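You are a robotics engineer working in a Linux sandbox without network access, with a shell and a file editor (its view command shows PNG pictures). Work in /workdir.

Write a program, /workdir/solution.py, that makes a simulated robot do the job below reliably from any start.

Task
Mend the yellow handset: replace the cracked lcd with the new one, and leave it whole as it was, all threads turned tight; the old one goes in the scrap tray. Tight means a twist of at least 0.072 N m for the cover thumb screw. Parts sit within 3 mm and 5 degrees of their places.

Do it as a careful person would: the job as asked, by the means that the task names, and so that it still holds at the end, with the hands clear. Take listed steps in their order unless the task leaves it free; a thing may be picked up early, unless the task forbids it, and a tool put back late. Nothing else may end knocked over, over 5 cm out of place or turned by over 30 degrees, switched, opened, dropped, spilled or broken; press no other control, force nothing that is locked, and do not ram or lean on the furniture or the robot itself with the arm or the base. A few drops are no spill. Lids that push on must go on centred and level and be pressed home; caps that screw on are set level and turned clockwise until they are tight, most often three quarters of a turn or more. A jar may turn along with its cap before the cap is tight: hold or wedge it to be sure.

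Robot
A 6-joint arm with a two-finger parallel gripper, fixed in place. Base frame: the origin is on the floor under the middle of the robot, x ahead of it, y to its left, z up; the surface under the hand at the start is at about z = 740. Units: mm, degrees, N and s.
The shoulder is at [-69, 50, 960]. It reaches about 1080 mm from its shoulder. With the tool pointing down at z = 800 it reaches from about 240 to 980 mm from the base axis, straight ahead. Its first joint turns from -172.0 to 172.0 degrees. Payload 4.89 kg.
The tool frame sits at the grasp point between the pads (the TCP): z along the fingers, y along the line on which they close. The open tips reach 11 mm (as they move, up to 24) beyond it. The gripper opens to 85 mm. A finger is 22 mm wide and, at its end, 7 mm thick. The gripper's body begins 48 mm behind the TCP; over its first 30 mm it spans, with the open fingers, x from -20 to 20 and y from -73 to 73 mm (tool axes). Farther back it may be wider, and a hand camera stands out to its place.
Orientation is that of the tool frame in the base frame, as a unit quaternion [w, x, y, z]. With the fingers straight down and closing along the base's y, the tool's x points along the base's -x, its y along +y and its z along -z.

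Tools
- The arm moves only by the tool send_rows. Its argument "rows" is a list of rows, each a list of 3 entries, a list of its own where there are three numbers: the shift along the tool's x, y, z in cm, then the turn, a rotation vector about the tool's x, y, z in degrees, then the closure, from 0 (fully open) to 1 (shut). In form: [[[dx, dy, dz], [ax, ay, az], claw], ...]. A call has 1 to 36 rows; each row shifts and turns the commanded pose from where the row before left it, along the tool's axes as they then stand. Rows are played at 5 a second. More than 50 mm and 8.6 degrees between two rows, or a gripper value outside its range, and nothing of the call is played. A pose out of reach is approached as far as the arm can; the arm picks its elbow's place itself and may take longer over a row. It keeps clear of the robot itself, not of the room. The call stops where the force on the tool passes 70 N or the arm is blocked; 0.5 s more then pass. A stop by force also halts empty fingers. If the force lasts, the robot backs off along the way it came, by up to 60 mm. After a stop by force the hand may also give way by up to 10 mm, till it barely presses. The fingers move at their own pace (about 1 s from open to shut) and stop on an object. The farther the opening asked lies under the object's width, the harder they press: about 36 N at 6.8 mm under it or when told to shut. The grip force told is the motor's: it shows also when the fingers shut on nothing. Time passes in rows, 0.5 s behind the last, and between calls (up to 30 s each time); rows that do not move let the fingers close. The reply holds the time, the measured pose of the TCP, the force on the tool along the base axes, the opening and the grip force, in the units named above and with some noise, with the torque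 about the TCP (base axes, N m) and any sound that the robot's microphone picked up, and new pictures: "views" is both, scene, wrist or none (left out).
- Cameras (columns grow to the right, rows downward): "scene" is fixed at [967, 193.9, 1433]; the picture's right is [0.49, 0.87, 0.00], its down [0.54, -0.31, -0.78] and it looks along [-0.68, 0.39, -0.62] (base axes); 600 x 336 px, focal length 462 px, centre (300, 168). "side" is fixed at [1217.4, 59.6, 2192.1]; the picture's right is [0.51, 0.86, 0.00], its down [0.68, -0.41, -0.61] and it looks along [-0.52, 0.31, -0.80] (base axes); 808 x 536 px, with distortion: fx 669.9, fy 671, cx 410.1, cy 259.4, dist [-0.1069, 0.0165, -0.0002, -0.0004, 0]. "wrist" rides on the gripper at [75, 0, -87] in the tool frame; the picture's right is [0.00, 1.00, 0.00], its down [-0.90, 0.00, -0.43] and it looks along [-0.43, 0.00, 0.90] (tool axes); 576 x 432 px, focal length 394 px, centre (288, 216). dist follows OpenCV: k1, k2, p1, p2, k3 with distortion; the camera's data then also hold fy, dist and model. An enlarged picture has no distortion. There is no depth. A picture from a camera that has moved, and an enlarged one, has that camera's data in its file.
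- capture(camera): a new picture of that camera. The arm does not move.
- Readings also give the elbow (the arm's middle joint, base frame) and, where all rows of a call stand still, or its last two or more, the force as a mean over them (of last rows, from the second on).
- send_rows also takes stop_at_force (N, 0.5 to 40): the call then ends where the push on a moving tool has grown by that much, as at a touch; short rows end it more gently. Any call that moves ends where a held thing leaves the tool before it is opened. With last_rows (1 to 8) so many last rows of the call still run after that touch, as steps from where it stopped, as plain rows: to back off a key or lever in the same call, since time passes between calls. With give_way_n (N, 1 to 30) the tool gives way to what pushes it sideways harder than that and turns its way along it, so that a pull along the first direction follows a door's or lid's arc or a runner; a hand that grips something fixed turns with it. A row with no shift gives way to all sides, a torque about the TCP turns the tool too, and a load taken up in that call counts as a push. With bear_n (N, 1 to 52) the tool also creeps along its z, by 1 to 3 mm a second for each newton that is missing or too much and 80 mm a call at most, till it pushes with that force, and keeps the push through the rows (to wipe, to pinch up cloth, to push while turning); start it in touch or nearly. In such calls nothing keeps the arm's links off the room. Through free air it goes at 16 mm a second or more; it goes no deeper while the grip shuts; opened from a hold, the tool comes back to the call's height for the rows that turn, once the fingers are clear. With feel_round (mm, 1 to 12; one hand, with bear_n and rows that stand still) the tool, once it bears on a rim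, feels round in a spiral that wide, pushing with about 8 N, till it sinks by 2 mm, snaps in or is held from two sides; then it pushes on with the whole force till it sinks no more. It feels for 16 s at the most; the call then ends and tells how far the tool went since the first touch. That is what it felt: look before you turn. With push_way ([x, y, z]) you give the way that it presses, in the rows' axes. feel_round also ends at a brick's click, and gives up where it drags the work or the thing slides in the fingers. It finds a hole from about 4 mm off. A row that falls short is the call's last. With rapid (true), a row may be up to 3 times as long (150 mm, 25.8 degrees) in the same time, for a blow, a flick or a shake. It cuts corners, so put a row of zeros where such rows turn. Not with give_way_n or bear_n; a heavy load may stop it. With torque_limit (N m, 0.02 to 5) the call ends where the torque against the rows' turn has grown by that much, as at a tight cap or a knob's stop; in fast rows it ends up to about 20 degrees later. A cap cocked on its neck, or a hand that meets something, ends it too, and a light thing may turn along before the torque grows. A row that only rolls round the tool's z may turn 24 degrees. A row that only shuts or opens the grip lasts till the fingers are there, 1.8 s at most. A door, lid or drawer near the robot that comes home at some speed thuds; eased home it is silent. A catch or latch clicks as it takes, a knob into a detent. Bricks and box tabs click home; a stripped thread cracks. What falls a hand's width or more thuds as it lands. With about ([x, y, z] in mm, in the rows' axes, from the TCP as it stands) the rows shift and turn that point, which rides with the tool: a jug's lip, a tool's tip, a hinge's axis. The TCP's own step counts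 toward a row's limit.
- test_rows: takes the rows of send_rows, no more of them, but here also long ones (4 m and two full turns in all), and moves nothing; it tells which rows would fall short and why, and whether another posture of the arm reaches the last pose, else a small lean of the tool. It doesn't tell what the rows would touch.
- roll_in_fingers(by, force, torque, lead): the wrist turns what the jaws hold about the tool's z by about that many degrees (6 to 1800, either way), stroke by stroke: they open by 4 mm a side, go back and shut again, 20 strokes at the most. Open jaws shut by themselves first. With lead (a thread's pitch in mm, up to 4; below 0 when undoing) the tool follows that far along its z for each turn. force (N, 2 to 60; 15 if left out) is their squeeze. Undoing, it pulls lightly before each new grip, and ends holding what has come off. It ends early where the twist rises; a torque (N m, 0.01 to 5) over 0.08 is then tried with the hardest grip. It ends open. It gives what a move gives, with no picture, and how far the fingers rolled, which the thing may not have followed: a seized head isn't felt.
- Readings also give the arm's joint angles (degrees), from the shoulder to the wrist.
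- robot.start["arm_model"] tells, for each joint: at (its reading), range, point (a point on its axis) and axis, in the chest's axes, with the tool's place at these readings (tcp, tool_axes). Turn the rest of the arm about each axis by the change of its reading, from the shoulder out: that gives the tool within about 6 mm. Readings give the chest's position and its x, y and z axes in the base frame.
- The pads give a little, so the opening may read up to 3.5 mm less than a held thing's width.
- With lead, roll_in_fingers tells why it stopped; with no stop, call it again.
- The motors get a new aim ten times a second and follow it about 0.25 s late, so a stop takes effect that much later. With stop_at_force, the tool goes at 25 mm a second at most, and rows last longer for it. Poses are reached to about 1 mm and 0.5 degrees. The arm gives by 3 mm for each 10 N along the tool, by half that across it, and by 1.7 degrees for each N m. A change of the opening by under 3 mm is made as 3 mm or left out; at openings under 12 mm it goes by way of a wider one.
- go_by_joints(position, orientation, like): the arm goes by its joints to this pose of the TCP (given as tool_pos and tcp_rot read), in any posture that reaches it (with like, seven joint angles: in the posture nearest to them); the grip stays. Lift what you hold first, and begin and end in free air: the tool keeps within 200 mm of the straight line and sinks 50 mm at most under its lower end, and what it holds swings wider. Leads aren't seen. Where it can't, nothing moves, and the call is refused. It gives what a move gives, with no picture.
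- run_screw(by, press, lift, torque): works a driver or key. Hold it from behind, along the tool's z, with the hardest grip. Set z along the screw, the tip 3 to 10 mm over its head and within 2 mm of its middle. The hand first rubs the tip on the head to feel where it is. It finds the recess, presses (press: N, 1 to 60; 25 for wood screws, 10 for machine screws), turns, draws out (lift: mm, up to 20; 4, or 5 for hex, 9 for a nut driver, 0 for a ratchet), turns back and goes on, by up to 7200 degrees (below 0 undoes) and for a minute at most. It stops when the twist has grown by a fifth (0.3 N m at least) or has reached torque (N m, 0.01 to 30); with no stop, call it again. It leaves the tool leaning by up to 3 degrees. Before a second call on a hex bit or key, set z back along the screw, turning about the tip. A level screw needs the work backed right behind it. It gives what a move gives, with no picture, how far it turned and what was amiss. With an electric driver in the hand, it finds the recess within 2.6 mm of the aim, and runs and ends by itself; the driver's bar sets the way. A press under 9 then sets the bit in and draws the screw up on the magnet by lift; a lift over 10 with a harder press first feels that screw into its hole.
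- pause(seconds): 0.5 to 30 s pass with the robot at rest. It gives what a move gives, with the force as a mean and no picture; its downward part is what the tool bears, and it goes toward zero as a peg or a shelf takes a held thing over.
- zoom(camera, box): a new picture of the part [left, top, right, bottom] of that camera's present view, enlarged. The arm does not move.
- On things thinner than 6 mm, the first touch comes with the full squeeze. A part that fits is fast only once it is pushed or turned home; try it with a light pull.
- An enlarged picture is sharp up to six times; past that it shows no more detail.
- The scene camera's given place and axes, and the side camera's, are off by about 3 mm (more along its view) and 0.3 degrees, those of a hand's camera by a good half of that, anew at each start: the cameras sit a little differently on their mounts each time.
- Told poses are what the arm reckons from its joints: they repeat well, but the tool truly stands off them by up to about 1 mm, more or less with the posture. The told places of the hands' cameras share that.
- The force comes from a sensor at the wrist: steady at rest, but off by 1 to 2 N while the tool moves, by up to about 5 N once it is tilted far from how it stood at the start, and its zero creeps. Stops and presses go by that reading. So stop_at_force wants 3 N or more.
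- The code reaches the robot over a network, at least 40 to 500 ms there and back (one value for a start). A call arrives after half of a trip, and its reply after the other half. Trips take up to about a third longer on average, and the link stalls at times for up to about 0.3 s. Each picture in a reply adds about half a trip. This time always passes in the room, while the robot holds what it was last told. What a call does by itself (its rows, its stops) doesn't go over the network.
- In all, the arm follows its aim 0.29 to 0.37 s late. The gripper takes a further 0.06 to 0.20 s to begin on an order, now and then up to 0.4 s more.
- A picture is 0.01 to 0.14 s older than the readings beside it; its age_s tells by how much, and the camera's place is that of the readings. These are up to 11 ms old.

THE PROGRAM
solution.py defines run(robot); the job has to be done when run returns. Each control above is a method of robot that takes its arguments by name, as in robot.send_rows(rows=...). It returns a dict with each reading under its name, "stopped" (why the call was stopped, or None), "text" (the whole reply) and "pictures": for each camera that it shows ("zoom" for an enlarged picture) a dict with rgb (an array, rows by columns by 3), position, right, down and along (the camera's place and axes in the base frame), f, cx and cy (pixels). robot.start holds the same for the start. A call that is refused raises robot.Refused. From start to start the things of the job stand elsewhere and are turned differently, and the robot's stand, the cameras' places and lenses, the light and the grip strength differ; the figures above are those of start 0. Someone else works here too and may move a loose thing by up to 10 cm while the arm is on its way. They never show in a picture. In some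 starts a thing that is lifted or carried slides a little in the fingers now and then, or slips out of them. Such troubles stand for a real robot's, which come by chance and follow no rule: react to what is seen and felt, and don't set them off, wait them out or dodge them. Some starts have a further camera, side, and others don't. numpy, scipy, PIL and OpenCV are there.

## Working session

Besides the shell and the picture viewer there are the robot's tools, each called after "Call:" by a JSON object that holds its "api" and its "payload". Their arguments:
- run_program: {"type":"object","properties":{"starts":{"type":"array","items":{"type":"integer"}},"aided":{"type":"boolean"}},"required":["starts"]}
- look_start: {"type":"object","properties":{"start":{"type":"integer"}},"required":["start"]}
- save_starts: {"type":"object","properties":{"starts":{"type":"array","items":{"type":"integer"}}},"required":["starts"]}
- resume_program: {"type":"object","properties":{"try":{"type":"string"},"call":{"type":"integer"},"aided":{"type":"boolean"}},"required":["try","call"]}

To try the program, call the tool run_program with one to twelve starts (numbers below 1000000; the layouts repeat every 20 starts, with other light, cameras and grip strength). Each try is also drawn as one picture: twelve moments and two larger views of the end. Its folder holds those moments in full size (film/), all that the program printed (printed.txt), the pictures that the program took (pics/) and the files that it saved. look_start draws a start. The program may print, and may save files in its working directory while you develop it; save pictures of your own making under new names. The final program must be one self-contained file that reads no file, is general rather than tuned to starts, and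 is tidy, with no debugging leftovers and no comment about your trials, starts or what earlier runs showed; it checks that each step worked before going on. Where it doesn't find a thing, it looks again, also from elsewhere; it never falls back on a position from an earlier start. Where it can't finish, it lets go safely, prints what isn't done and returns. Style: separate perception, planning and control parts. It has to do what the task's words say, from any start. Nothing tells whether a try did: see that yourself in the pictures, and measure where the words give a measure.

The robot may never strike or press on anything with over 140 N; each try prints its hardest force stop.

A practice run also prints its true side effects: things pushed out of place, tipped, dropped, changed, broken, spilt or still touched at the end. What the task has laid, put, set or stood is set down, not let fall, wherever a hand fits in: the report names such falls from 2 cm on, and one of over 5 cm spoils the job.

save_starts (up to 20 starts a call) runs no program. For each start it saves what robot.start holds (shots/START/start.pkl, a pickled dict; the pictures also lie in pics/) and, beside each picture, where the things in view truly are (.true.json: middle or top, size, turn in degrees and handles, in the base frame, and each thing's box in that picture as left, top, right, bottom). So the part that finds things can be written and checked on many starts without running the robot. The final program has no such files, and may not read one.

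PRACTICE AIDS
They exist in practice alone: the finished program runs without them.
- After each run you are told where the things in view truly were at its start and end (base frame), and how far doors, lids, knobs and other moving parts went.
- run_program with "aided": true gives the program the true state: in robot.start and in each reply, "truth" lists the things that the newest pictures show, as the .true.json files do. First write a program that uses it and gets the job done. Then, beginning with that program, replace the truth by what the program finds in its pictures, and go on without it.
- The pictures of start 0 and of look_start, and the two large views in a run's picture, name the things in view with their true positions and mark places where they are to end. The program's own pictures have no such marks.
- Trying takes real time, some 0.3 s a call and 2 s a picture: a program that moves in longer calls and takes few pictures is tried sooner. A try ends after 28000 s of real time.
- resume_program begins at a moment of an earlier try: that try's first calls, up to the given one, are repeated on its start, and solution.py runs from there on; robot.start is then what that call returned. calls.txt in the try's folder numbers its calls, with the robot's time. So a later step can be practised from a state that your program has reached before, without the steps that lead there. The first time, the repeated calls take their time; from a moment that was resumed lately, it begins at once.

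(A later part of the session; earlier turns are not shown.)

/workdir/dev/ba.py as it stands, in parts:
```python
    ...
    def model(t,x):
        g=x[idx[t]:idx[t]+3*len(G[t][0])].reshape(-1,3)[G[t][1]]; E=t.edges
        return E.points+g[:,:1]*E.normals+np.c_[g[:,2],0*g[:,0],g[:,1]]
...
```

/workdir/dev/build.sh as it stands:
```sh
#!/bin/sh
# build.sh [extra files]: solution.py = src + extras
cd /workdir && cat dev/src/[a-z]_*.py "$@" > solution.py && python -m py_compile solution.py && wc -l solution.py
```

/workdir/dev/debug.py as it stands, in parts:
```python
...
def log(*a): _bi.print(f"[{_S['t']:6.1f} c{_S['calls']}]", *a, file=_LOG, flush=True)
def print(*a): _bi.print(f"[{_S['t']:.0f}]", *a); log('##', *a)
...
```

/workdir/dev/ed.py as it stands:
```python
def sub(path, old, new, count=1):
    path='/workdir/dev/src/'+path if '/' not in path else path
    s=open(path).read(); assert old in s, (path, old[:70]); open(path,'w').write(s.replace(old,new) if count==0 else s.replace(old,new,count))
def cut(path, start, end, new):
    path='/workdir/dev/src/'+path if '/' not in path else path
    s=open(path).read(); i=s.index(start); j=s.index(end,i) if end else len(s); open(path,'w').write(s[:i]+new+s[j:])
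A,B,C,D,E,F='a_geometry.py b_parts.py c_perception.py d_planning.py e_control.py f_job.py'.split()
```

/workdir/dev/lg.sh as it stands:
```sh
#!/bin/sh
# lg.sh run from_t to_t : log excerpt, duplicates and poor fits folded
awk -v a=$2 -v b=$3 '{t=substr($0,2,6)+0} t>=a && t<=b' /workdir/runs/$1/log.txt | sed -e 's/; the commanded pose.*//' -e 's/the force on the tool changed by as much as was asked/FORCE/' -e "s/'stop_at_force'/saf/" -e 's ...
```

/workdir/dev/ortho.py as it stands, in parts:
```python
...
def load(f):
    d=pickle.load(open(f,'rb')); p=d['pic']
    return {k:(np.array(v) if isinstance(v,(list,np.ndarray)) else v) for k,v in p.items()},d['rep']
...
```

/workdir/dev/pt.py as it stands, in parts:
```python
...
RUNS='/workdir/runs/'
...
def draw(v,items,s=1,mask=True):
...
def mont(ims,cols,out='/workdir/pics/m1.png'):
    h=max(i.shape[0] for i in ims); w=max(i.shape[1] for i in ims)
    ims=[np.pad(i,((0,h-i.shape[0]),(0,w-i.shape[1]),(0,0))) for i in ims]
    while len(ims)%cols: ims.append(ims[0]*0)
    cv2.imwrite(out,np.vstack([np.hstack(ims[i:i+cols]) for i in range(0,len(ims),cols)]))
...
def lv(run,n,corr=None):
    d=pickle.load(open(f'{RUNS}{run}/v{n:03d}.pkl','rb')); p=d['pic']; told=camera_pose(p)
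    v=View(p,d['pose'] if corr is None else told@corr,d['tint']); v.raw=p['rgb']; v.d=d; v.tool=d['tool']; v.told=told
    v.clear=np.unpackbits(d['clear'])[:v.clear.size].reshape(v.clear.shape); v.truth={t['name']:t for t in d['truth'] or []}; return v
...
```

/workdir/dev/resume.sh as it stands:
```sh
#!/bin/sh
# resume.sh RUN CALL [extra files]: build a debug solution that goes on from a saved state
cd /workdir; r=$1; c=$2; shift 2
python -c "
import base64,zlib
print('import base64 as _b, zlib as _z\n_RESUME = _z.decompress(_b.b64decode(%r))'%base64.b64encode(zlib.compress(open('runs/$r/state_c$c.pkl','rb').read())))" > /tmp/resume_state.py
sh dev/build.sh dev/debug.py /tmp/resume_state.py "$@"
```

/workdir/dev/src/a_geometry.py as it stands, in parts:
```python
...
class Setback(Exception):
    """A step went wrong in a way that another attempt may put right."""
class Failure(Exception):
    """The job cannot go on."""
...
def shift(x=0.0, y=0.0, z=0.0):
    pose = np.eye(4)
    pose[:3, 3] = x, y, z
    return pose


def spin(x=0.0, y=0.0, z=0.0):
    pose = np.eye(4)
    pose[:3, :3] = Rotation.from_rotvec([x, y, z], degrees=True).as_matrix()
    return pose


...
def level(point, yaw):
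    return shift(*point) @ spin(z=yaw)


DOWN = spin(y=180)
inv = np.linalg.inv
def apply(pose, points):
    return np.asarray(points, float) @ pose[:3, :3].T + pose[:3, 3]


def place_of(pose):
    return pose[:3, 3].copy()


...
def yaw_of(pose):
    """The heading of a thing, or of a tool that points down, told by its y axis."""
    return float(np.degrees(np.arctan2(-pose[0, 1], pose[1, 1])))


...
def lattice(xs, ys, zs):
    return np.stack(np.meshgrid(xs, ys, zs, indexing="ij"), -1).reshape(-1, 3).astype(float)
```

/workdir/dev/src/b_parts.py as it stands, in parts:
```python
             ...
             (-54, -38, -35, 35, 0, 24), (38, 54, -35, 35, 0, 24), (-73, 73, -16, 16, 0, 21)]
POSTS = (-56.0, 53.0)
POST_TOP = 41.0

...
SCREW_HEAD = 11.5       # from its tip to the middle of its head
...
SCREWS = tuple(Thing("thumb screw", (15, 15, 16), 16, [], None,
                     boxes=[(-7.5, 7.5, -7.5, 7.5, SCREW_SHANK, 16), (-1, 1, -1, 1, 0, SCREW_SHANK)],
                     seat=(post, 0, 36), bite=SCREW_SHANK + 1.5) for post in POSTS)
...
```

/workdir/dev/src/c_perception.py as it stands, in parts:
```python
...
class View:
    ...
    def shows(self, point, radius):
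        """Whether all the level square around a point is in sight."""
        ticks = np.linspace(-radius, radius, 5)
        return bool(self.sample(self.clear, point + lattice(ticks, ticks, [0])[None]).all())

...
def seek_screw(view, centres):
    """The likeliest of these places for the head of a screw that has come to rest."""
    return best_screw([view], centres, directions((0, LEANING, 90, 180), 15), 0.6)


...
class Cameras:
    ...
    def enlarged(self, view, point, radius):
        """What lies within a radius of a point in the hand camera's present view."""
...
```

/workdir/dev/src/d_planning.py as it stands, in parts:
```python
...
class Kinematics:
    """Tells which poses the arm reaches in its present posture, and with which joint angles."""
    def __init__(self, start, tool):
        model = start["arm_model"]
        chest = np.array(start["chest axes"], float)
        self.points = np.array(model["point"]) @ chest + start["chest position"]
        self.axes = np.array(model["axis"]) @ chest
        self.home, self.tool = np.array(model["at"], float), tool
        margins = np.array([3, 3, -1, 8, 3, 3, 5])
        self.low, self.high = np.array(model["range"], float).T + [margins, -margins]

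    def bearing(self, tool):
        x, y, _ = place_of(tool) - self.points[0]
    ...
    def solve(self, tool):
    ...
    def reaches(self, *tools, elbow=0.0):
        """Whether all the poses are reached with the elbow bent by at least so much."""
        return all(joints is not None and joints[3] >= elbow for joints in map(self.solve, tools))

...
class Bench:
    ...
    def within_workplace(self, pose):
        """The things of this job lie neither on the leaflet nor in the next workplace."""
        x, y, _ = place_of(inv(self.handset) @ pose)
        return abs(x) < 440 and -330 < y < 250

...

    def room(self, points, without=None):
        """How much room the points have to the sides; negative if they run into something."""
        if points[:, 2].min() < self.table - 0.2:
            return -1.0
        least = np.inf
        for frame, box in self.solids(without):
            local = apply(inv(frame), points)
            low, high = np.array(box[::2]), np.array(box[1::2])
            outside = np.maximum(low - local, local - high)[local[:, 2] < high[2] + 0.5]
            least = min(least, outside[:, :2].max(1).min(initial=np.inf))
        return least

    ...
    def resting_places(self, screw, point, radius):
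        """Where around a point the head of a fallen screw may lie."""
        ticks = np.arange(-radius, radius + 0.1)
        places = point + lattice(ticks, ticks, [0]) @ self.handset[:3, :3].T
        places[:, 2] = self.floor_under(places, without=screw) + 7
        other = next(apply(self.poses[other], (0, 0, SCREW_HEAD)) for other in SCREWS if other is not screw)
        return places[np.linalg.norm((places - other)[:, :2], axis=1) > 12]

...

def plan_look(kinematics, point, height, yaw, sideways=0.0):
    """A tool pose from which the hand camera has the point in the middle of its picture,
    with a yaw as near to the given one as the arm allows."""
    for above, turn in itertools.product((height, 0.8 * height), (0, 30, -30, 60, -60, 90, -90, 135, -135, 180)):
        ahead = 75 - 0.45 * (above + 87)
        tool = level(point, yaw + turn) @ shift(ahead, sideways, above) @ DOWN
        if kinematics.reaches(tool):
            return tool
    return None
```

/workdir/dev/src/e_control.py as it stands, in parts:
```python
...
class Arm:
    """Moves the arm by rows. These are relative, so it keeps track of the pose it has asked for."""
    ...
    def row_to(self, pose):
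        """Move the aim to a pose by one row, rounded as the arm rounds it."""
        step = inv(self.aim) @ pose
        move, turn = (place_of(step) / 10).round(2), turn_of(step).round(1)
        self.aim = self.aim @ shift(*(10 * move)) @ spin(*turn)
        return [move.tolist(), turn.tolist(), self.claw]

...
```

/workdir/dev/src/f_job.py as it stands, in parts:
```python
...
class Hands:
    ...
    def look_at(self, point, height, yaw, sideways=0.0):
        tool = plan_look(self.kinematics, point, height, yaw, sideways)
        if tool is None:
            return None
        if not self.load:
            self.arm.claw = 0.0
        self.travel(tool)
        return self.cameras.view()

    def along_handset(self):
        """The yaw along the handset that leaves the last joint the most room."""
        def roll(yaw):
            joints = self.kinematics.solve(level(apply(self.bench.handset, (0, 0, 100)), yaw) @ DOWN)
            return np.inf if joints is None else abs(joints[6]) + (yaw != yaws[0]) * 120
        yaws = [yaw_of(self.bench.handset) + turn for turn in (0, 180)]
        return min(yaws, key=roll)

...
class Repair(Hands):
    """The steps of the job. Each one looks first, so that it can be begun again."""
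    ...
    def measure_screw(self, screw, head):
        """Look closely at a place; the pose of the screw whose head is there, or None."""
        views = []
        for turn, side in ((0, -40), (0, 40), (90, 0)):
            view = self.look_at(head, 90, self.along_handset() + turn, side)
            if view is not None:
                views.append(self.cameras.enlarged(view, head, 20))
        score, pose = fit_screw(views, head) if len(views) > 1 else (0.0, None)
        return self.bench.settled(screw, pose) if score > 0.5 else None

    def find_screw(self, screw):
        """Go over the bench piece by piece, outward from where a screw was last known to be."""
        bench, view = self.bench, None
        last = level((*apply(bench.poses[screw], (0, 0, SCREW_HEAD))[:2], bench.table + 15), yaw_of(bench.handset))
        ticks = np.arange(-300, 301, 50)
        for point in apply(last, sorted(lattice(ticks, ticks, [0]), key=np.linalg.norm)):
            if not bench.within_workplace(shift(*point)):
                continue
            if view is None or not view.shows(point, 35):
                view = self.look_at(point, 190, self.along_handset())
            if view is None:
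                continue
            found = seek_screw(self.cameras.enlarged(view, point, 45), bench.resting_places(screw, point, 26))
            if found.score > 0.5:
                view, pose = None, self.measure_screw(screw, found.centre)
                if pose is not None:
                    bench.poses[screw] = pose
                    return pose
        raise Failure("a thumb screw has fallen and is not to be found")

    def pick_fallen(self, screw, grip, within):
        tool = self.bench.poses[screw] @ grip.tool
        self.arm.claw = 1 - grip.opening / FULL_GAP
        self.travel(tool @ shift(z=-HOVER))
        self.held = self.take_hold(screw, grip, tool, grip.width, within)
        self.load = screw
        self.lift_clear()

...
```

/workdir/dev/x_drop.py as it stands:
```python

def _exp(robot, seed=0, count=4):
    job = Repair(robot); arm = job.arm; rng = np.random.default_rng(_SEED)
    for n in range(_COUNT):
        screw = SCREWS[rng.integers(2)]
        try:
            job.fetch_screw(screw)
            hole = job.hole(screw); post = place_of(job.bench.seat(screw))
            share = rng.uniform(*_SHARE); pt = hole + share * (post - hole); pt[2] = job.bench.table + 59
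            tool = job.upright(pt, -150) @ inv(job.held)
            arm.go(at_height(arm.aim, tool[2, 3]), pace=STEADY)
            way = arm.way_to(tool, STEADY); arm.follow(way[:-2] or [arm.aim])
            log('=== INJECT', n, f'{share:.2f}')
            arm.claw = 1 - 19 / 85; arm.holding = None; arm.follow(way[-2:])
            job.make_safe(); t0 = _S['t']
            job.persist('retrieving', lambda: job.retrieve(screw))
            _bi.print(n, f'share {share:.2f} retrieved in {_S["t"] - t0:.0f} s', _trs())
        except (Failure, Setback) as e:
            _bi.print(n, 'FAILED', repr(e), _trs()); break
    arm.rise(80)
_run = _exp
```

```bash
cd /workdir && cat > dev/sl.sh <<'EOF'
#!/bin/sh
# sl.sh RUN : the screw-retrieval lines of a log
grep -E "INJECT|FITSCREW|PLAN|##|plan_plain|Traceback|Error|feel_in (True|False)" /workdir/runs/$1/log.txt | sed -e "s/\['v\([0-9]*\)', [^]]*\]/v\1/" -e 's/\.0\([],]\)/\1/g' -e 's/  */ /g' | cut -c1-170
EOF
sh dev/sl.sh 030_start16
```

```text
[ 315.0 c138] === INJECT 0 0.95
[ 342.6 c157] FITSCREW v026 0.49 [346.59 551.34 783.31] slant 68 heading -0 truth [([301, 750, 748], 90), ([408, 670, 753], 0)]
[ 392.3 c203] FITSCREW v060 0.28 [434.78 526.48 764.34] slant 72 heading 92 truth [([301, 750, 748], 90), ([408, 670, 753], 0)]
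[ 411.1 c215] FITSCREW v068 0.25 [430.05 586.33 775.65] slant 84 heading 88 truth [([301, 750, 748], 90), ([408, 670, 753], 0)]
[ 459.4 c251] FITSCREW v092 0.36 [159.26 508.02 742.08] slant 78 heading 3 truth [([301, 750, 748], 90), ([408, 670, 753], 0)]
[ 550.1 c318] FITSCREW v137 0.35 [159.46 508.02 741.88] slant 78 heading 3 truth [([301, 750, 748], 90), ([408, 670, 753], 0)]
[ 578.4 c336] FITSCREW v149 0.47 [301.48 750.13 747.82] slant 90 heading 47 truth [([301, 750, 748], 90), ([408, 670, 753], 0)]
[ 679.0 c407] FITSCREW v196 0.37 [158.71 782.57 742.93] slant 72 heading -0 truth [([301, 750, 748], 90), ([408, 670, 753], 0)]
[ 714.7 c432] FITSCREW v213 0.37 [584.73 554.38 744.94] slant 92 heading 178 truth [([301, 750, 748], 90), ([408, 670, 753], 0)]
[ 744.5 c453] FITSCREW v227 0.37 [575.5 490.93 742.77] slant 76 heading -0 truth [([301, 750, 748], 90), ([408, 670, 753], 0)]
[ 767.9 c466] ## While retrieving: the arm does not get to where it is sent.
[ 772.3 c471] ## While retrieving: the arm does not get to where it is sent.
[ 776.8 c476] ## While retrieving: the arm does not get to where it is sent.
[ 781.3 c481] ## While retrieving: the arm does not get to where it is sent.
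[ 785.8 c486] ## While retrieving: the arm does not get to where it is sent.
[ 790.2 c491] ## While retrieving: the arm does not get to where it is sent.
[ 793.8 c495] Traceback (most recent call last):
```

```bash
cd /workdir && sh dev/lg.sh 030_start16 745 773 | grep -v "view v" | cut -c1-260; grep " seek " runs/030_start16/log.txt | awk '{print $(NF-6>0?4:4), $0}' | sed -e 's/  */ /g' | awk '{for(i=1;i<=NF;i++) if($i=="seek"){printf "%s:%s ", $(i+1), $(i+2)}}'; grep -c . runs/030_start16/calls.txt; python - <<'EOF'
exec(open('/workdir/dev/pt.py').read())
ims=[draw(lv('030_start16',n),[],mask=False) for n in (26,28,30,147,149,151,153,146,92)]
mont(ims,3)
EOF
```

```text
[ 752.5 c454] p=[537.2 608.7 944.8] e=[ 0.1 -1.2 -0. ] -0.4 r13 j6=42.2 F=[0.4, 0.1, 0.6] Tz=0.02 gap=84.6 ff=0.1 
[ 753.4 c456] seek v233 0.27 [561.78 622.92 770.82] [ 0.06 -1. 0. ]
[ 757.5 c457] p=[ 37.1 460.4 946.3] e=[-0.2 0.9 1.5] -0.4 r14 j6=76.1 F=[0.5, 0.7, 0.5] Tz=0.0 gap=84.6 ff=0.1 
[ 758.3 c459] seek v235 0.05 [ 64.92 454.49 746.82] [-0.7 0.25 0.67]
[ 761.0 c460] p=[ 37.5 660.3 946.1] e=[0.4 0.8 1.3] -0.4 r7 j6=80.4 F=[0.1, 0.8, 0.5] Tz=0.02 gap=84.6 ff=0.0 
[ 761.9 c462] seek v237 0.05 [ 87.76 645.51 746.82] [-0.7 0.25 0.67]
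[ 765.2 c463] p=[177.7 331.6 945.5] e=[-9.7 22. 0.7] -0.4 r11 j6=48.1 F=[-0.1, 1.0, 0.9] Tz=0.01 gap=84.6 ff=0.0 out of reach, approached as far as the arm can: row 10 (row 10: the arm would
[ 766.1 c464] p=[177.6 331.5 945.4] e=[-9.8 21.9 0.6] -0.4 r1 j6=48.2 F=[0.1, 1.0, 0.9] Tz=0.01 gap=84.6 ff=0.1 out of reach, approached as far as the arm can: row 1 (row 1: the arm would me
[ 767.0 c465] p=[177.6 331.5 945.4] e=[-9.8 21.9 0.6] -0.4 r1 j6=48.2 F=[0.3, 1.0, 0.9] Tz=0.0 gap=84.6 ff=0.0 out of reach, approached as far as the arm can: row 1 (row 1: the arm would mee
[ 767.9 c466] p=[177.6 331.5 945.4] e=[-9.8 21.9 0.6] -0.4 r1 j6=48.2 F=[0.0, 1.1, 0.9] Tz=0.01 gap=84.6 ff=0.1 out of reach, approached as far as the arm can: row 1 (row 1: the arm would me
[ 767.9 c466] ## While retrieving: the arm does not get to where it is sent.
[ 767.9 c466] === STATE c466 step 4
[ 767.9 c466] > make_safe
[ 767.9 c466] > let_go
[ 768.8 c467] p=[177.6 331.5 945.4] e=[0. 0. 0.] 0.0 r1 j6=48.2 F=[0.1, 1.3, 0.6] Tz=0.01 gap=84.6 ff=0.0 
[ 769.7 c468] p=[177.6 331.5 945.4] e=[ -0.1 0. -30. ] 0.0 r3 j6=48.2 F=[0.2, 1.0, 0.8] Tz=0.0 gap=84.6 ff=0.1 out of reach, approached as far as the arm can: row 1 (row 1: the arm would mee
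[ 770.6 c469] p=[177.6 331.5 945.4] e=[ -0.1 0. -30. ] 0.0 r3 j6=48.2 F=[0.0, 0.9, 0.9] Tz=0.01 gap=84.6 ff=0.1 out of reach, approached as far as the arm can: row 1 (row 1: the arm would me
[ 771.5 c470] p=[177.6 331.5 945.4] e=[ -0.1 0. -30. ] 0.0 r3 j6=48.2 F=[0.1, 1.3, 0.9] Tz=0.0 gap=84.6 ff=0.1 out of reach, approached as far as the arm can: row 1 (row 1: the arm would mee
[ 772.3 c471] p=[177.6 331.5 945.4] e=[ -0.1 0. -30. ] 0.0 r3 j6=48.2 F=[0.2, 0.8, 0.8] Tz=0.01 gap=84.6 ff=0.3 out of reach, approached as far as the arm can: row 1 (row 1: the arm would me
[ 772.3 c471] ## While retrieving: the arm does not get to where it is sent.
[ 772.3 c471] === STATE c471 step 4
[ 772.3 c471] > make_safe
[ 772.3 c471] > let_go
[:332.3 v024:0.62 [:351.0 v032:0.44 [:351.0 v033:0.48 [:351.0 v034:0.46 [:351.0 v035:0.45 [:351.0 v036:0.42 [:351.0 v037:0.43 [:351.0 v038:0.45 [:351.0 v039:0.48 [:351.0 v040:0.27 [:357.6 v042:0.05 [:361.1 v044:0.46 [:364.3 v046:0.40 [:367.8 v048:0.49 [:367.8 v049:0.25 [:367.8 v050:0.03 [:371.9 v052:0.02 [:375.5 v054:0.06 [:378.9 v056:0.43 [:382.2 v058:0.57 [:400.9 v066:0.56 [:419.7 v074:0.07 [:423.2 v076:0.26 [:427.1 v078:0.11 [:430.7 v080:0.34 [:434.4 v082:0.39 [:438.0 v084:0.08 [:441.9 v086:0.44 [:445.4 v088:0.43 [:449.2 v090:0.53 [:468.3 v098:0.38 [:471.9 v100:0.05 [:475.8 v102:0.06 [:480.0 v104:0.04 [:484.0 v106:0.41 [:487.7 v108:0.42 [:487.7 v109:0.36 [:492.0 v111:0.06 [:495.5 v113:0.41 [:499.2 v115:0.07 [:503.2 v117:0.26 [:507.7 v119:0.09 [:511.8 v121:0.27 [:515.6 v123:0.13 [:519.1 v125:0.07 [:523.4 v127:0.43 [:527.2 v129:0.07 [:531.7 v131:0.46 [:535.5 v133:0.16 [:539.8 v135:0.55 [:559.8 v143:0.40 [:563.7 v145:0.06 [:568.2 v147:0.54 [:587.7 v155:0.08 [:592.1 v157:0.11 [:596.2 v159:0.19 [:596.2 v160:0.24 [:600.9 v162:0.06 [:604.9 v164:0.39 [:609.5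 v166:0.04 [:613.5 v168:0.07 [:618.1 v170:0.05 [:621.8 v172:0.43 [:626.0 v174:0.09 [:630.4 v176:0.38 [:635.0 v178:0.03 [:639.6 v180:0.13 [:643.8 v182:0.13 [:647.4 v184:0.29 [:652.2 v186:0.07 [:656.6 v188:0.07 [:660.4 v190:0.42 [:664.5 v192:0.12 [:668.8 v194:0.55 [:687.7 v202:0.06 [:687.7 v203:0.06 [:692.9 v205:0.14 [:697.2 v207:0.05 [:701.2 v209:0.36 [:704.5 v211:0.57 [:723.9 v219:0.07 [:723.9 v220:0.05 [:728.4 v222:0.06 [:728.4 v223:0.07 [:733.4 v225:0.53 [:753.4 v233:0.27 [:758.3 v235:0.05 [:761.9 v237:0.05 495
```

View /workdir/pics/m1.png

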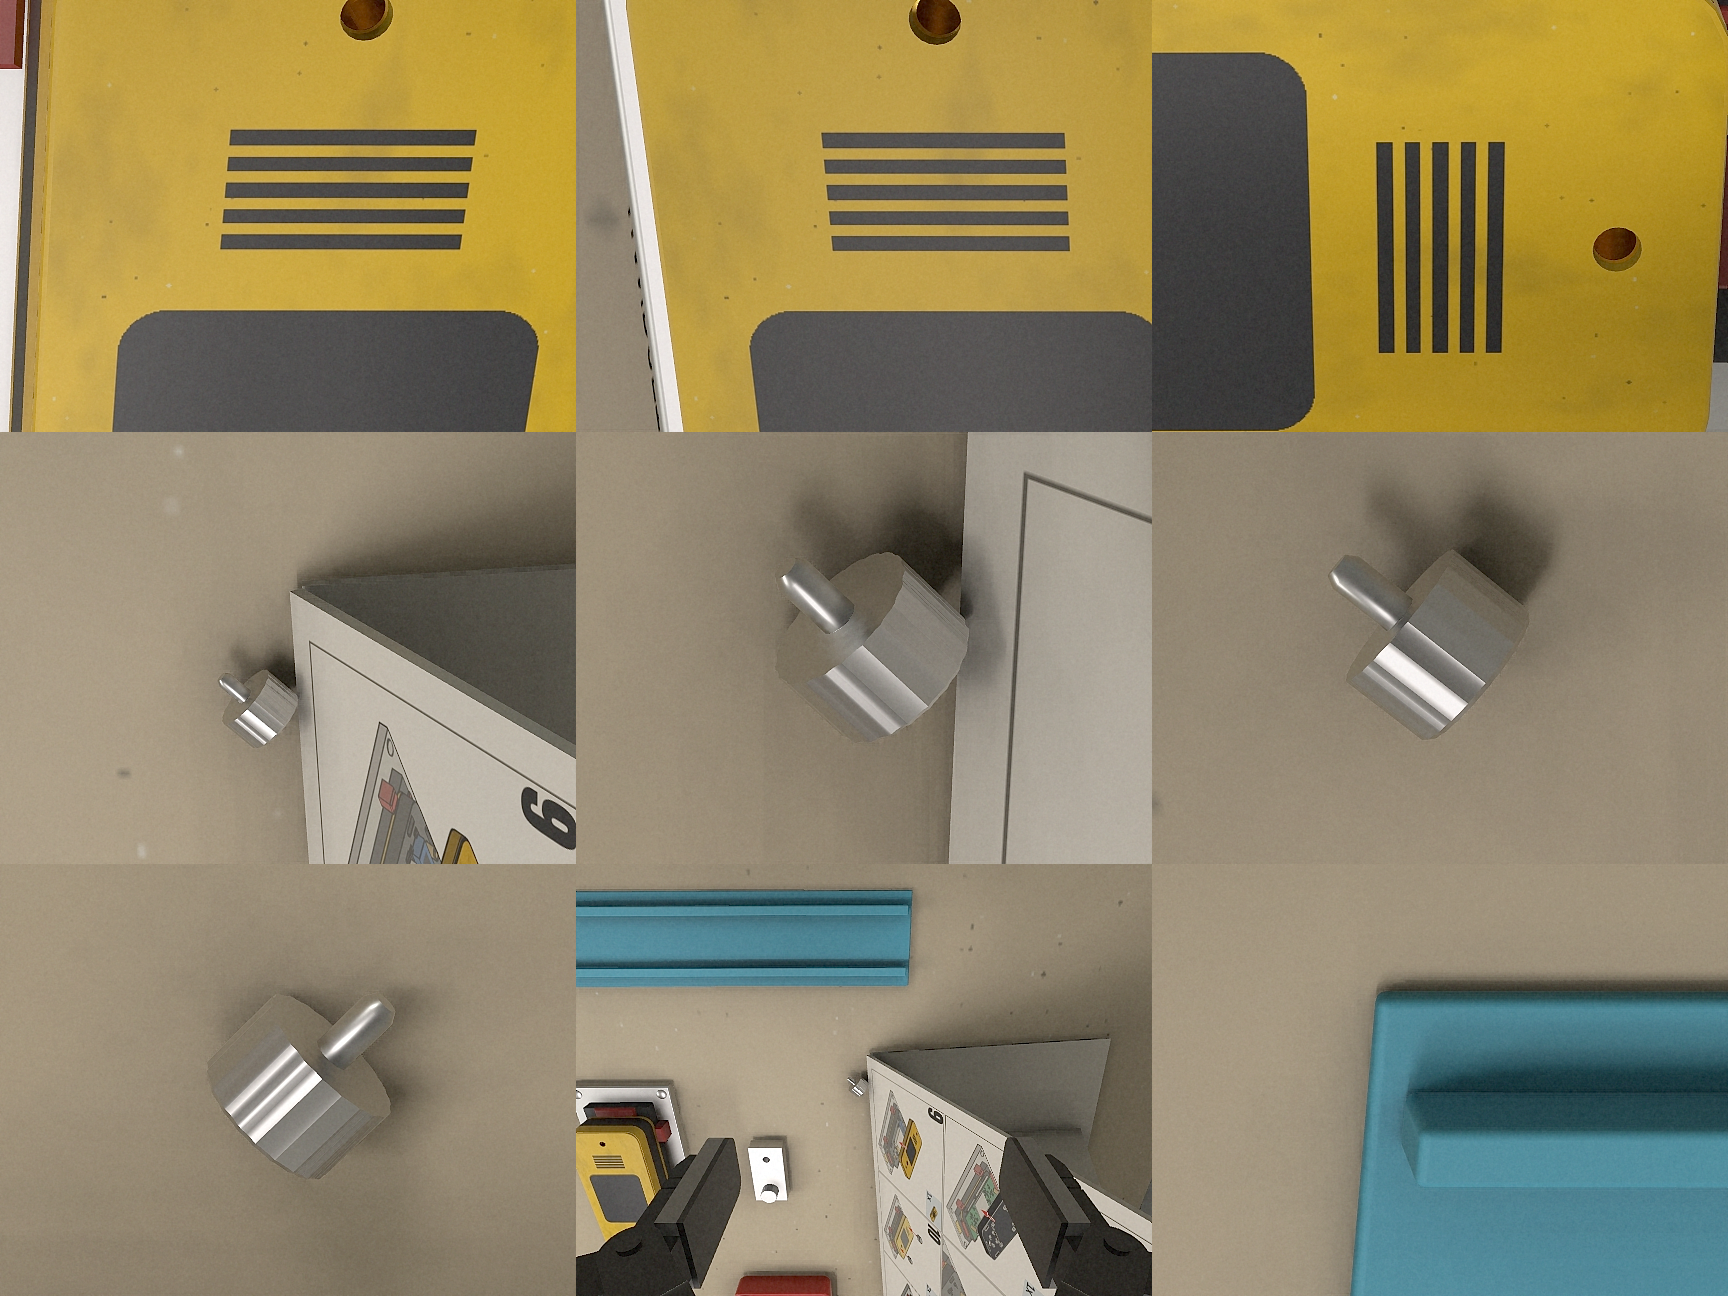

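```bash
cd /workdir && grep -m2 "out of reach" runs/030_start16/log.txt | cut -c100-600; python - <<'EOF'
exec(open('/workdir/dev/pt.py').read())
ims=[draw(lv('030_start16',n),[],mask=False) for n in (148,150,152)]
ims.append(cv2.resize(cv2.imread(RUNS+'030_start16/film.png')[600:,:640],None,fx=.9,fy=.9))
mont(ims,2)
st=pickle.load(open(RUNS+'030_start16/state_c466.pkl','rb')); k=Kinematics.__new__(Kinematics); vars(k).update(st['kin'])
print(st['arm']['joints'], k.solve(st['arm']['tool']), k.low, k.high, k.points[0])
for n in (148,150,152): print(place_of(lv('030_start16',n).pose), lv('030_start16',n).truth.get('leaflet'))
EOF
```

```text
0.9] Tz=0.01 gap=84.6 ff=0.0 out of reach, approached as far as the arm can: row 10 (row 10: the arm would meet the robot's body; short by 23.0 mm and 0.0 degrees)
9] Tz=0.01 gap=84.6 ff=0.1 out of reach, approached as far as the arm can: row 1 (row 1: the arm would meet the robot's body; short by 24.0 mm and 1.0 degrees)
[ 47.9 -16.9   0.  134.1 117.   89.8  48.2] [ 48.   -16.85   0.   134.07 117.11  89.84  48.33] [-167.  -92.   -1.   10.  -63. -167. -170.] [167. 109.   1. 156. 270. 167. 170.] [ 60.2   -0.12 959.9 ]
[221.93 710.15 929.05] {'name': 'leaflet', 'centre': [480.0, 869.0, 873.0], 'size': [420.0, 193.0, 265.0], 'yaw': 4.0, 'tilt': 0, 'foot_top_z': [740.0, 1005.0]}
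[221.83 789.85 928.65] {'name': 'leaflet', 'centre': [483.0, 889.0, 873.0], 'size': [420.0, 193.0, 265.0], 'yaw': -1.0, 'tilt': 0, 'foot_top_z': [740.0, 1005.0]}
[306.15 668.87 928.83] {'name': 'leaflet', 'centre': [483.0, 889.0, 873.0], 'size': [420.0, 193.0, 265.0], 'yaw': -1.0, 'tilt': 0, 'foot_top_z': [740.0, 1005.0]}
```

View /workdir/pics/m1.png

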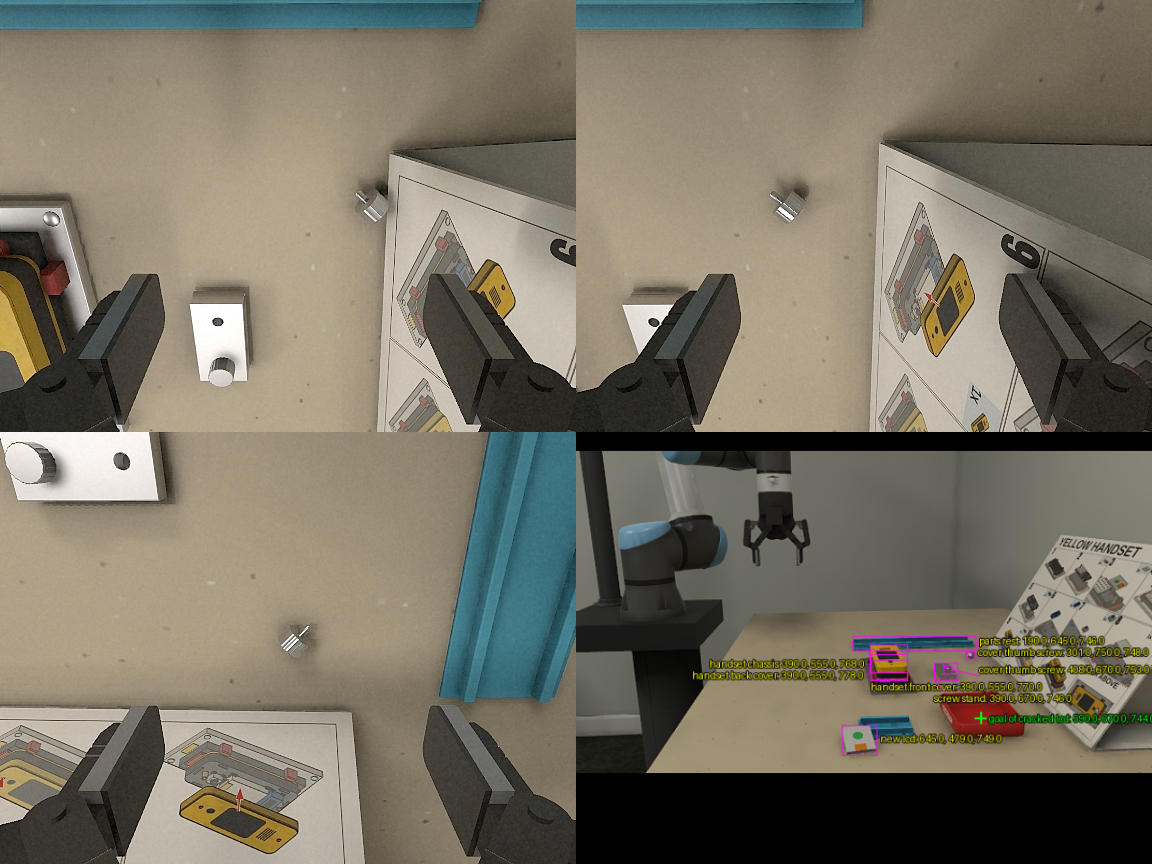

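```bash
cd /workdir && python - <<'EOF'
exec(open('/workdir/dev/pt.py').read())
seen={}
for d in sorted(glob.glob(RUNS+'02[456]_start*')):
    st=int(d.split('start')[1])%20
    if st in seen: continue
    for f in sorted(glob.glob(d+'/v*.pkl'))[8:40]:
        p=pickle.load(open(f,'rb'))
        if p['handset'] is None: continue
        H=p['handset']
        L=[t for t in p['truth'] or [] if t['name']=='leaflet' and abs(apply(inv(H),t['centre'])[0])<300]
        if L:
            t=L[0]; T=inv(H)@level(t['centre'],t['yaw']); seen[st]=1
            print(st,t['size'],apply(T,[(-210,-t['size'][1]/2,0),(210,-t['size'][1]/2,0)])[:,:2].round().tolist(), 'H',place_of(H).round(),round(yaw_of(H))); break
EOF
cat > /tmp/x3.py <<'EOF'

def _exp(robot):
    arm = Arm(robot); k = arm.kinematics
    for bearing in (30, 70, 110):
      for z in (780, 850, 950, 1030):
        out = []
        for yaw in (0, 90, 180, 270):
            far = level(apply(shift(60, 0, 0) @ spin(z=bearing), (600, 0, z)), bearing + yaw - 180 * (yaw == 180) * 0) @ DOWN
            poses = [far] + [shift(*apply(spin(z=bearing), (r - 600, 0, 0))) @ far for r in range(480, 240, -10)]
            aim = arm.aim; rows = [arm.row_to(p) for p in poses]; arm.aim = aim
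            try: t = robot.test_rows(rows=rows)['text']
            except Exception as e: t = repr(e)
            log(bearing, z, yaw, t.replace('\n', ' ')[:260])
_run = _exp
EOF
sh dev/build.sh dev/debug.py /tmp/x3.py
```

```text
0 [420.0, 193.0, 265.0] [[-210.0, 262.0], [210.0, 262.0]] H [390. 555. 740.] 0
13 [420.0, 193.0, 265.0] [[-124.0, 190.0], [294.0, 220.0]] H [439. 505. 740.] 0
1 [420.0, 193.0, 265.0] [[-211.0, 262.0], [209.0, 263.0]] H [440. 555. 740.] 0
10 [420.0, 193.0, 265.0] [[-119.0, 221.0], [300.0, 185.0]] H [390. 555. 740.] 0
11 [420.0, 193.0, 265.0] [[-189.0, 251.0], [231.0, 250.0]] H [490. 505. 740.] 0
12 [420.0, 193.0, 265.0] [[-205.0, 266.0], [215.0, 257.0]] H [440. 555. 740.] 0
2 [420.0, 193.0, 265.0] [[-89.0, 244.0], [330.0, 208.0]] H [440. 555. 740.] 0
3 [420.0, 193.0, 265.0] [[-59.0, 185.0], [357.0, 243.0]] H [102. 753. 740.] -45
4 [420.0, 193.0, 265.0] [[-196.0, 265.0], [224.0, 257.0]] H [340. 505. 740.] 0
5 [420.0, 193.0, 265.0] [[-103.0, 234.0], [316.0, 205.0]] H [440. 505. 740.] 0
6 [420.0, 193.0, 265.0] [[-117.0, 225.0], [302.0, 246.0]] H [490. 555. 740.] 0
7 [420.0, 193.0, 265.0] [[-211.0, 263.0], [209.0, 264.0]] H [240. 604. 740.] 0
8 [420.0, 193.0, 265.0] [[-143.0, 237.0], [275.0, 199.0]] H [340. 506. 740.] 0
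9 [420.0, 193.0, 265.0] [[-137.0, 260.0], [274.0, 172.0]] H [605. 460. 740.] -90
14 [420.0, 193.0, 265.0] [[-215.0, 255.0], [205.0, 254.0]] H [440. 605. 740.] 0
15 [420.0, 193.0, 265.0] [[-205.0, 252.0], [215.0, 257.0]] H [555. 610. 740.] -90
16 [420.0, 193.0, 265.0] [[-113.0, 203.0], [306.0, 232.0]] H [391. 555. 740.] 0
17 [420.0, 193.0, 265.0] [[-111.0, 214.0], [309.0, 207.0]] H [390. 555. 740.] 0
18 [420.0, 193.0, 265.0] [[-108.0, 211.0], [310.0, 249.0]] H [390. 505. 740.] 0
19 [420.0, 193.0, 265.0] [[-219.0, 256.0], [201.0, 263.0]] H [440. 505. 740.] 0
2015 solution.py
```

Call:
{"api": "run_program", "payload": {"starts": [16], "aided": true}}

```text
start 16: the program ran to its end; ended at 5 s after 48 calls; force stops 0; side effects: none; picture: runs/031_start16/film.png
truly, at the start (base frame, mm): new lcd middle [645.0, 479.0, 749.0], turned 6.0 degrees; handset chassis middle [390.0, 555.0, 768.0], turned 0.0 degrees; handset back cover middle [390.0, 555.0, 778.0], turned 0.0 degrees; handset front cover middle [390.0, 555.0, 770.0], turned 0.0 degrees; cover thumb screw middle [334.0, 555.0, 784.0], turned 0.0 degrees; cover thumb screw middle [443.0, 555.0, 784.0], turned 0.0 degrees; scrap top [590.0, 670.0, 744.0], turned 0.0 degrees; parts rest middle [190.0, 645.0, 746.0], turned 0.0 degrees
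truly, at the end (base frame, mm): new lcd middle [645.0, 479.0, 749.0], turned 6.0 degrees; handset chassis middle [390.0, 555.0, 768.0], turned 0.0 degrees; handset back cover middle [390.0, 555.0, 778.0], turned 0.0 degrees; handset front cover middle [390.0, 555.0, 770.0], turned 0.0 degrees; cover thumb screw middle [334.0, 555.0, 784.0], turned 0.0 degrees; cover thumb screw middle [443.0, 555.0, 784.0], turned 0.0 degrees; scrap top [590.0, 670.0, 744.0], turned 0.0 degrees; parts rest middle [190.0, 645.0, 746.0], turned 0.0 degrees
```

```bash
cd /workdir && cut -c12-190 runs/031_start16/log.txt | head -50
```

```text
 30 780 0 would fall short: row 24, 25 (row 24: the arm would meet the robot's body; short by 11.0 mm and 0.0 degrees; no clear posture reaches the last pose from here; it does wi
 30 780 90 would fall short: row 24, 25 (row 24: the arm would meet the robot's body; short by 11.0 mm and 0.0 degrees; no clear posture reaches the last pose from here; it does w
 30 780 180 would fall short: row 24, 25 (row 24: the arm would meet the robot's body; short by 11.0 mm and 0.0 degrees; no clear posture reaches the last pose from here; it does 
 30 780 270 would fall short: row 24, 25 (row 24: the arm would meet the robot's body; short by 11.0 mm and 0.0 degrees; no clear posture reaches the last pose from here; it does 
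 30 850 0 every row is in reach
 30 850 90 every row is in reach
 30 850 180 every row is in reach
 30 850 270 every row is in reach
 30 950 0 every row is in reach
] 30 950 90 every row is in reach
] 30 950 180 every row is in reach
] 30 950 270 every row is in reach
] 30 1030 0 every row is in reach
] 30 1030 90 every row is in reach
] 30 1030 180 every row is in reach
] 30 1030 270 every row is in reach
] 70 780 0 would fall short: row 24, 25 (row 24: the arm would meet the robot's body; short by 11.0 mm and 0.0 degrees; no clear posture reaches the last pose from here; it does w
] 70 780 90 would fall short: row 24, 25 (row 24: the arm would meet the robot's body; short by 11.0 mm and 0.0 degrees; no clear posture reaches the last pose from here; it does 
] 70 780 180 would fall short: row 24, 25 (row 24: the arm would meet the robot's body; short by 11.0 mm and 0.0 degrees; no clear posture reaches the last pose from here; it does
] 70 780 270 would fall short: row 24, 25 (row 24: the arm would meet the robot's body; short by 11.0 mm and 0.0 degrees; no clear posture reaches the last pose from here; it does
] 70 850 0 would fall short: row 23, 24, 25 (row 23: the arm would meet the robot's body; short by 11.0 mm and 0.0 degrees; no clear posture reaches the last pose from here; it do
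] 70 850 90 would fall short: row 23, 24, 25 (row 23: the arm would meet the robot's body; short by 11.0 mm and 0.0 degrees; no clear posture reaches the last pose from here; it d
] 70 850 180 would fall short: row 23, 24, 25 (row 23: the arm would meet the robot's body; short by 11.0 mm and 0.0 degrees; no clear posture reaches the last pose from here; it 
] 70 850 270 would fall short: row 23, 24, 25 (row 23: the arm would meet the robot's body; short by 11.0 mm and 0.0 degrees; no clear posture reaches the last pose from here; it 
] 70 950 0 would fall short: row 15, 16, 17, 18, 19, 20, 21, 22, 23, 24, 25 (row 15: the arm would meet the robot's body; short by 4.0 mm and 0.0 degrees; no clear posture reaches
] 70 950 90 would fall short: row 15, 16, 17, 18, 19, 20, 21, 22, 23, 24, 25 (row 15: the arm would meet the robot's body; short by 4.0 mm and 0.0 degrees; no clear posture reache
] 70 950 180 would fall short: row 15, 16, 17, 18, 19, 20, 21, 22, 23, 24, 25 (row 15: the arm would meet the robot's body; short by 4.0 mm and 0.0 degrees; no clear posture reach
] 70 950 270 would fall short: row 15, 16, 17, 18, 19, 20, 21, 22, 23, 24, 25 (row 15: the arm would meet the robot's body; short by 4.0 mm and 0.0 degrees; no clear posture reach
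] 70 1030 0 would fall short: row 12, 13, 14, 15, 16, 17, 18, 19, 20, 21, 22, 23, 24, 25 (row 12: the arm would meet the robot's body; short by 4.0 mm and 0.0 degrees; no clear po
] 70 1030 90 would fall short: row 12, 13, 14, 15, 16, 17, 18, 19, 20, 21, 22, 23, 24, 25 (row 12: the arm would meet the robot's body; short by 4.0 mm and 0.0 degrees; no clear p
] 70 1030 180 would fall short: row 12, 13, 14, 15, 16, 17, 18, 19, 20, 21, 22, 23, 24, 25 (row 12: the arm would meet the robot's body; short by 4.0 mm and 0.0 degrees; no clear 
] 70 1030 270 would fall short: row 12, 13, 14, 15, 16, 17, 18, 19, 20, 21, 22, 23, 24, 25 (row 12: the arm would meet the robot's body; short by 4.0 mm and 0.0 degrees; no clear 
] 110 780 0 would fall short: row 24, 25 (row 24: the arm would meet the robot's body; short by 11.0 mm and 0.0 degrees; no clear posture reaches the last pose from here; it does 
] 110 780 90 would fall short: row 1, 2, 3, 4, 5, 6, 7, 8, 9, 10, 11, 12, 13, 14, 15, 16, 17, 18, 19, 20, 21, 22, 23, 24, 25 (row 1: joint 6 at its end (1 is at the shoulder); sho
] 110 780 180 would fall short: row 24, 25 (row 24: the arm would meet the robot's body; short by 11.0 mm and 0.0 degrees; no clear posture reaches the last pose from here; it doe
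] 110 780 270 would fall short: row 24, 25 (row 24: the arm would meet the robot's body; short by 11.0 mm and 0.0 degrees; no clear posture reaches the last pose from here; it doe
] 110 850 0 would fall short: row 19, 20, 21, 22, 23, 24, 25 (row 19: the arm would meet the robot's body; short by 6.0 mm and 0.0 degrees; no clear posture reaches the last pose 
] 110 850 90 would fall short: row 1, 2, 3, 4, 5, 6, 7, 8, 9, 10, 11, 12, 13, 14, 15, 16, 17, 18, 19, 20, 21, 22, 23, 24, 25 (row 1: joint 6 at its end (1 is at the shoulder); sho
] 110 850 180 would fall short: row 19, 20, 21, 22, 23, 24, 25 (row 19: the arm would meet the robot's body; short by 6.0 mm and 0.0 degrees; no clear posture reaches the last pos
] 110 850 270 would fall short: row 19, 20, 21, 22, 23, 24, 25 (row 19: the arm would meet the robot's body; short by 6.0 mm and 0.0 degrees; no clear posture reaches the last pos
] 110 950 0 would fall short: row 11, 12, 13, 14, 15, 16, 17, 18, 19, 20, 21, 22, 23, 24, 25 (row 11: the arm would meet the robot's body; short by 8.0 mm and 0.0 degrees; no clea
] 110 950 90 would fall short: row 1, 2, 3, 4, 5, 6, 7, 8, 9, 10, 11, 12, 13, 14, 15, 16, 17, 18, 19, 20, 21, 22, 23, 24, 25 (row 1: joint 6 at its end (1 is at the shoulder); sho
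] 110 950 180 would fall short: row 11, 12, 13, 14, 15, 16, 17, 18, 19, 20, 21, 22, 23, 24, 25 (row 11: the arm would meet the robot's body; short by 8.0 mm and 0.0 degrees; no cl
] 110 950 270 would fall short: row 11, 12, 13, 14, 15, 16, 17, 18, 19, 20, 21, 22, 23, 24, 25 (row 11: the arm would meet the robot's body; short by 8.0 mm and 0.0 degrees; no cl
] 110 1030 0 would fall short: row 8, 9, 10, 11, 12, 13, 14, 15, 16, 17, 18, 19, 20, 21, 22, 23, 24, 25 (row 8: the arm would meet the robot's body; short by 12.0 mm and 0.0 degre
] 110 1030 90 would fall short: row 1, 2, 3, 4, 5, 6, 7, 8, 9, 10, 11, 12, 13, 14, 15, 16, 17, 18, 19, 20, 21, 22, 23, 24, 25 (row 1: joint 6 at its end (1 is at the shoulder); sh
] 110 1030 180 would fall short: row 8, 9, 10, 11, 12, 13, 14, 15, 16, 17, 18, 19, 20, 21, 22, 23, 24, 25 (row 8: the arm would meet the robot's body; short by 12.0 mm and 0.0 deg
] 110 1030 270 would fall short: row 8, 9, 10, 11, 12, 13, 14, 15, 16, 17, 18, 19, 20, 21, 22, 23, 24, 25 (row 8: the arm would meet the robot's body; short by 13.0 mm and 0.0 deg
```

```bash
cd /workdir && python - <<'EOF'
exec(open('/workdir/dev/pt.py').read())
st=pickle.load(open(RUNS+'030_start16/state_c466.pkl','rb')); k=Kinematics.__new__(Kinematics); vars(k).update(st['kin'])
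for b,r,z in ((70,350,950),(70,380,1030),(110,390,950),(110,420,1030),(110,310,850),(70,270,850),(70,260,780),(60,450,1020),(60,400,850),(60,350,770)):
    j=k.solve(level(apply(shift(60,0,0)@spin(z=b),(r,0,z)),b)@DOWN); print(b,r,z,j)
# lowest shoulder angle used in whole runs
import re
lo=[]
for d in sorted(glob.glob(RUNS+'02[56]_start*')):
    P=[np.array(m.split(),float) for m in re.findall(r'\] p=\[([^\]]*)\]',open(d+'/log.txt').read())]
    P=np.array(P); r=np.hypot(P[:,0]-60,P[:,1]); i=(r-0.6*(P[:,2]-800)).argmin(); j=k.solve(level(P[i],np.degrees(np.arctan2(P[i,1],P[i,0])))@DOWN); lo.append((round(j[1]),round(r[i]),round(P[i,2])))
print(sorted(lo))
EOF
```

```text
70 350 950 [ 47.53 -17.57   0.   133.83 116.28  89.97 -22.48]
70 380 1030 [ 49.39 -17.14   0.   121.06 103.95  89.97 -20.62]
110 390 950 [ 89.93 -10.72   0.   129.01 118.31  89.97 -20.08]
110 420 1030 [ 91.43 -10.76   0.   116.41 105.68  89.97 -18.58]
110 310 850 [ 84.41 -12.44   0.   148.71 136.29  89.97 -25.6 ]
70 270 850 [ 40.29 -21.51   0.   153.77 132.28  89.96 -29.72]
70 260 780 None
60 450 1020 [ 42.71  -5.86   0.   113.84 108.01  89.97 -17.3 ]
60 400 850 [ 40.46   2.19   0.   136.16 138.38  89.97 -19.55]
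60 350 770 [ 37.53  11.02   0.   147.75 158.79  89.97 -22.48]
[(-12, 421, 1071), (-10, 420, 1020), (-10, 421, 1020), (-10, 421, 1020), (-10, 422, 1020), (-10, 432, 1050), (-7, 445, 1019), (-6, 462, 1061), (-2, 474, 1019), (-2, 485, 1050), (-1, 487, 1020), (-1, 487, 1020), (0, 488, 1020), (0, 501, 1050), (1, 503, 1050), (1, 508, 1050), (2, 510, 1050), (5, 535, 1052), (8, 557, 1050), (11, 579, 1050), (11, 587, 1086), (15, 609, 1056), (16, 616, 1056), (18, 630, 1050)]
```

```bash
cd /workdir && python - <<'EOF'
exec(open('/workdir/dev/ed.py').read())
sub(D,'''np.array(model["range"], float).T + [margins, -margins]
''','''np.array(model["range"], float).T + [margins, -margins]
        self.low[1] = -7.0      # an upper arm that leans farther back meets the robot's stand
''')
sub(B,'''POSTS = (-56.0, 53.0)
''','''LEAFLET_FOOT = 185.0    # the leaflet's stand begins at this y or farther back,
LEAFLET_SLOPE = 0.73    # and leans away from the handset by so much for each mm of height
POSTS = (-56.0, 53.0)
''')
sub(D,'''    def room(self, points, without=None):
        """How much room the points have to the sides; negative if they run into something."""
        if points[:, 2].min() < self.table - 0.2:
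            return -1.0
        least = np.inf
''','''    def toward_leaflet(self, points):
        """The nearest y at which the leaflet's foot could stand without touching the points."""
        _, y, z = apply(inv(self.handset), points).T
        return (y - LEAFLET_SLOPE * z).max()

    def room(self, points, without=None):
        """How much room the points have to the sides; negative if they run into something."""
        if points[:, 2].min() < self.table - 0.2:
            return -1.0
        known = [self.toward_leaflet(apply(pose, thing.hull)) for thing, pose in self.poses.items()]
        least = max(LEAFLET_FOOT, *known) - self.toward_leaflet(points)
''')
cut(D,'def plan_look(',None,'''def plan_look(kinematics, point, height, yaw, sideways=0.0, bench=None):
    """A tool pose from which the hand camera has the point in the middle of its picture,
    with a yaw as near to the given one as the arm and the leaflet allow."""
    for share, turn in itertools.product((1, 0.8, 1.4, 2), (0, 30, -30, 60, -60, 90, -90, 135, -135, 180)):
        ahead = 75 - 0.45 * (share * height + 87)
        tool = level(point, yaw + turn) @ shift(ahead, sideways, share * height) @ DOWN
        if (bench is None or bench.toward_leaflet([place_of(tool)]) < LEAFLET_FOOT - 60) and kinematics.reaches(tool):
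            return tool
    return None


''')
sub(F,'plan_look(self.kinematics, point, height, yaw, sideways)','plan_look(self.kinematics, point, height, yaw, sideways, self.bench)')
cut(F,'    def find_screw(','    def pick_fallen(','''    def find_screw(self, screw):
        """Go over the bench piece by piece, outward from where a screw was last known to be."""
        bench = self.bench
        last = level((*apply(bench.poses[screw], (0, 0, SCREW_HEAD))[:2], bench.table + 15), yaw_of(bench.handset))
        ticks = np.arange(-400, 401, 50)
        pieces = [point for point in apply(last, sorted(lattice(ticks, ticks, [0]), key=np.linalg.norm))
                  if bench.within_workplace(shift(*point))]
        while pieces:
            view = self.look_at(pieces[0], 190, self.along_handset())
            shown = [view is not None and view.shows(point, 33) for point in pieces]
            sightings = []
            for point in itertools.compress(pieces, shown):
                places = bench.resting_places(screw, point, 26)
                sightings.append(seek_screw(self.cameras.enlarged(view, point, 45), places))
                if sightings[-1].score > 0.6:
                    break
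            done = np.flatnonzero(shown)[:len(sightings)]
            pieces = [point for i, point in enumerate(pieces) if i and i not in done]
            for found in sorted(sightings, key=lambda found: -found.score):
                pose = self.measure_screw(screw, found.centre) if found.score > 0.45 else None
                if pose is not None:
                    bench.poses[screw] = pose
                    return pose
        raise Failure("a thumb screw has fallen and is not to be found")

''')
sub(F,'if score > 0.5 else None','if score > 0.4 else None')
s=open('dev/x_drop.py').read()
s+='''
if globals().get('_GUIDED'):
    _find = Repair.find_screw
    def _fg(self, screw):
        other = [s for s in SCREWS if s is not screw][0]
        far = lambda t: np.linalg.norm(np.array(t['centre']) - apply(self.bench.poses[other], (0, 0, 8)))
        self.look_at(place_of(self.bench.poses[screw]), 260, self.along_handset())
        if max(map(far, _S['screws']), default=0) < 8:
            for cam in self.cameras.fixed: self.cameras.view(cam)
        c = np.array(max(_S['screws'], key=far)['centre']); rng = np.random.default_rng(_S['calls'])
        p = c + (*rng.uniform(-22, 22, 2), 0); p[2] = self.bench.table + 15
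        view = self.look_at(p + (*rng.uniform(-40, 40, 2), 0), 190, self.along_handset())
        seek_screw(self.cameras.enlarged(view, p, 45), self.bench.resting_places(screw, p, 26))
        pose = self.measure_screw(screw, c + rng.uniform(-2, 2, 3))
        if pose is None: raise Setback('not measured')
        self.bench.poses[screw] = pose
        return pose
    Repair.find_screw = _fg
'''
open('dev/x_drop.py','w').write(s)
EOF
echo "_SEED=1; _COUNT=6; _SHARE=(0.05,1.0); _GUIDED=1" > /tmp/p.py; sh dev/resume.sh 026_start16 124 /tmp/p.py dev/x_drop.py
```

```text
2057 solution.py
```

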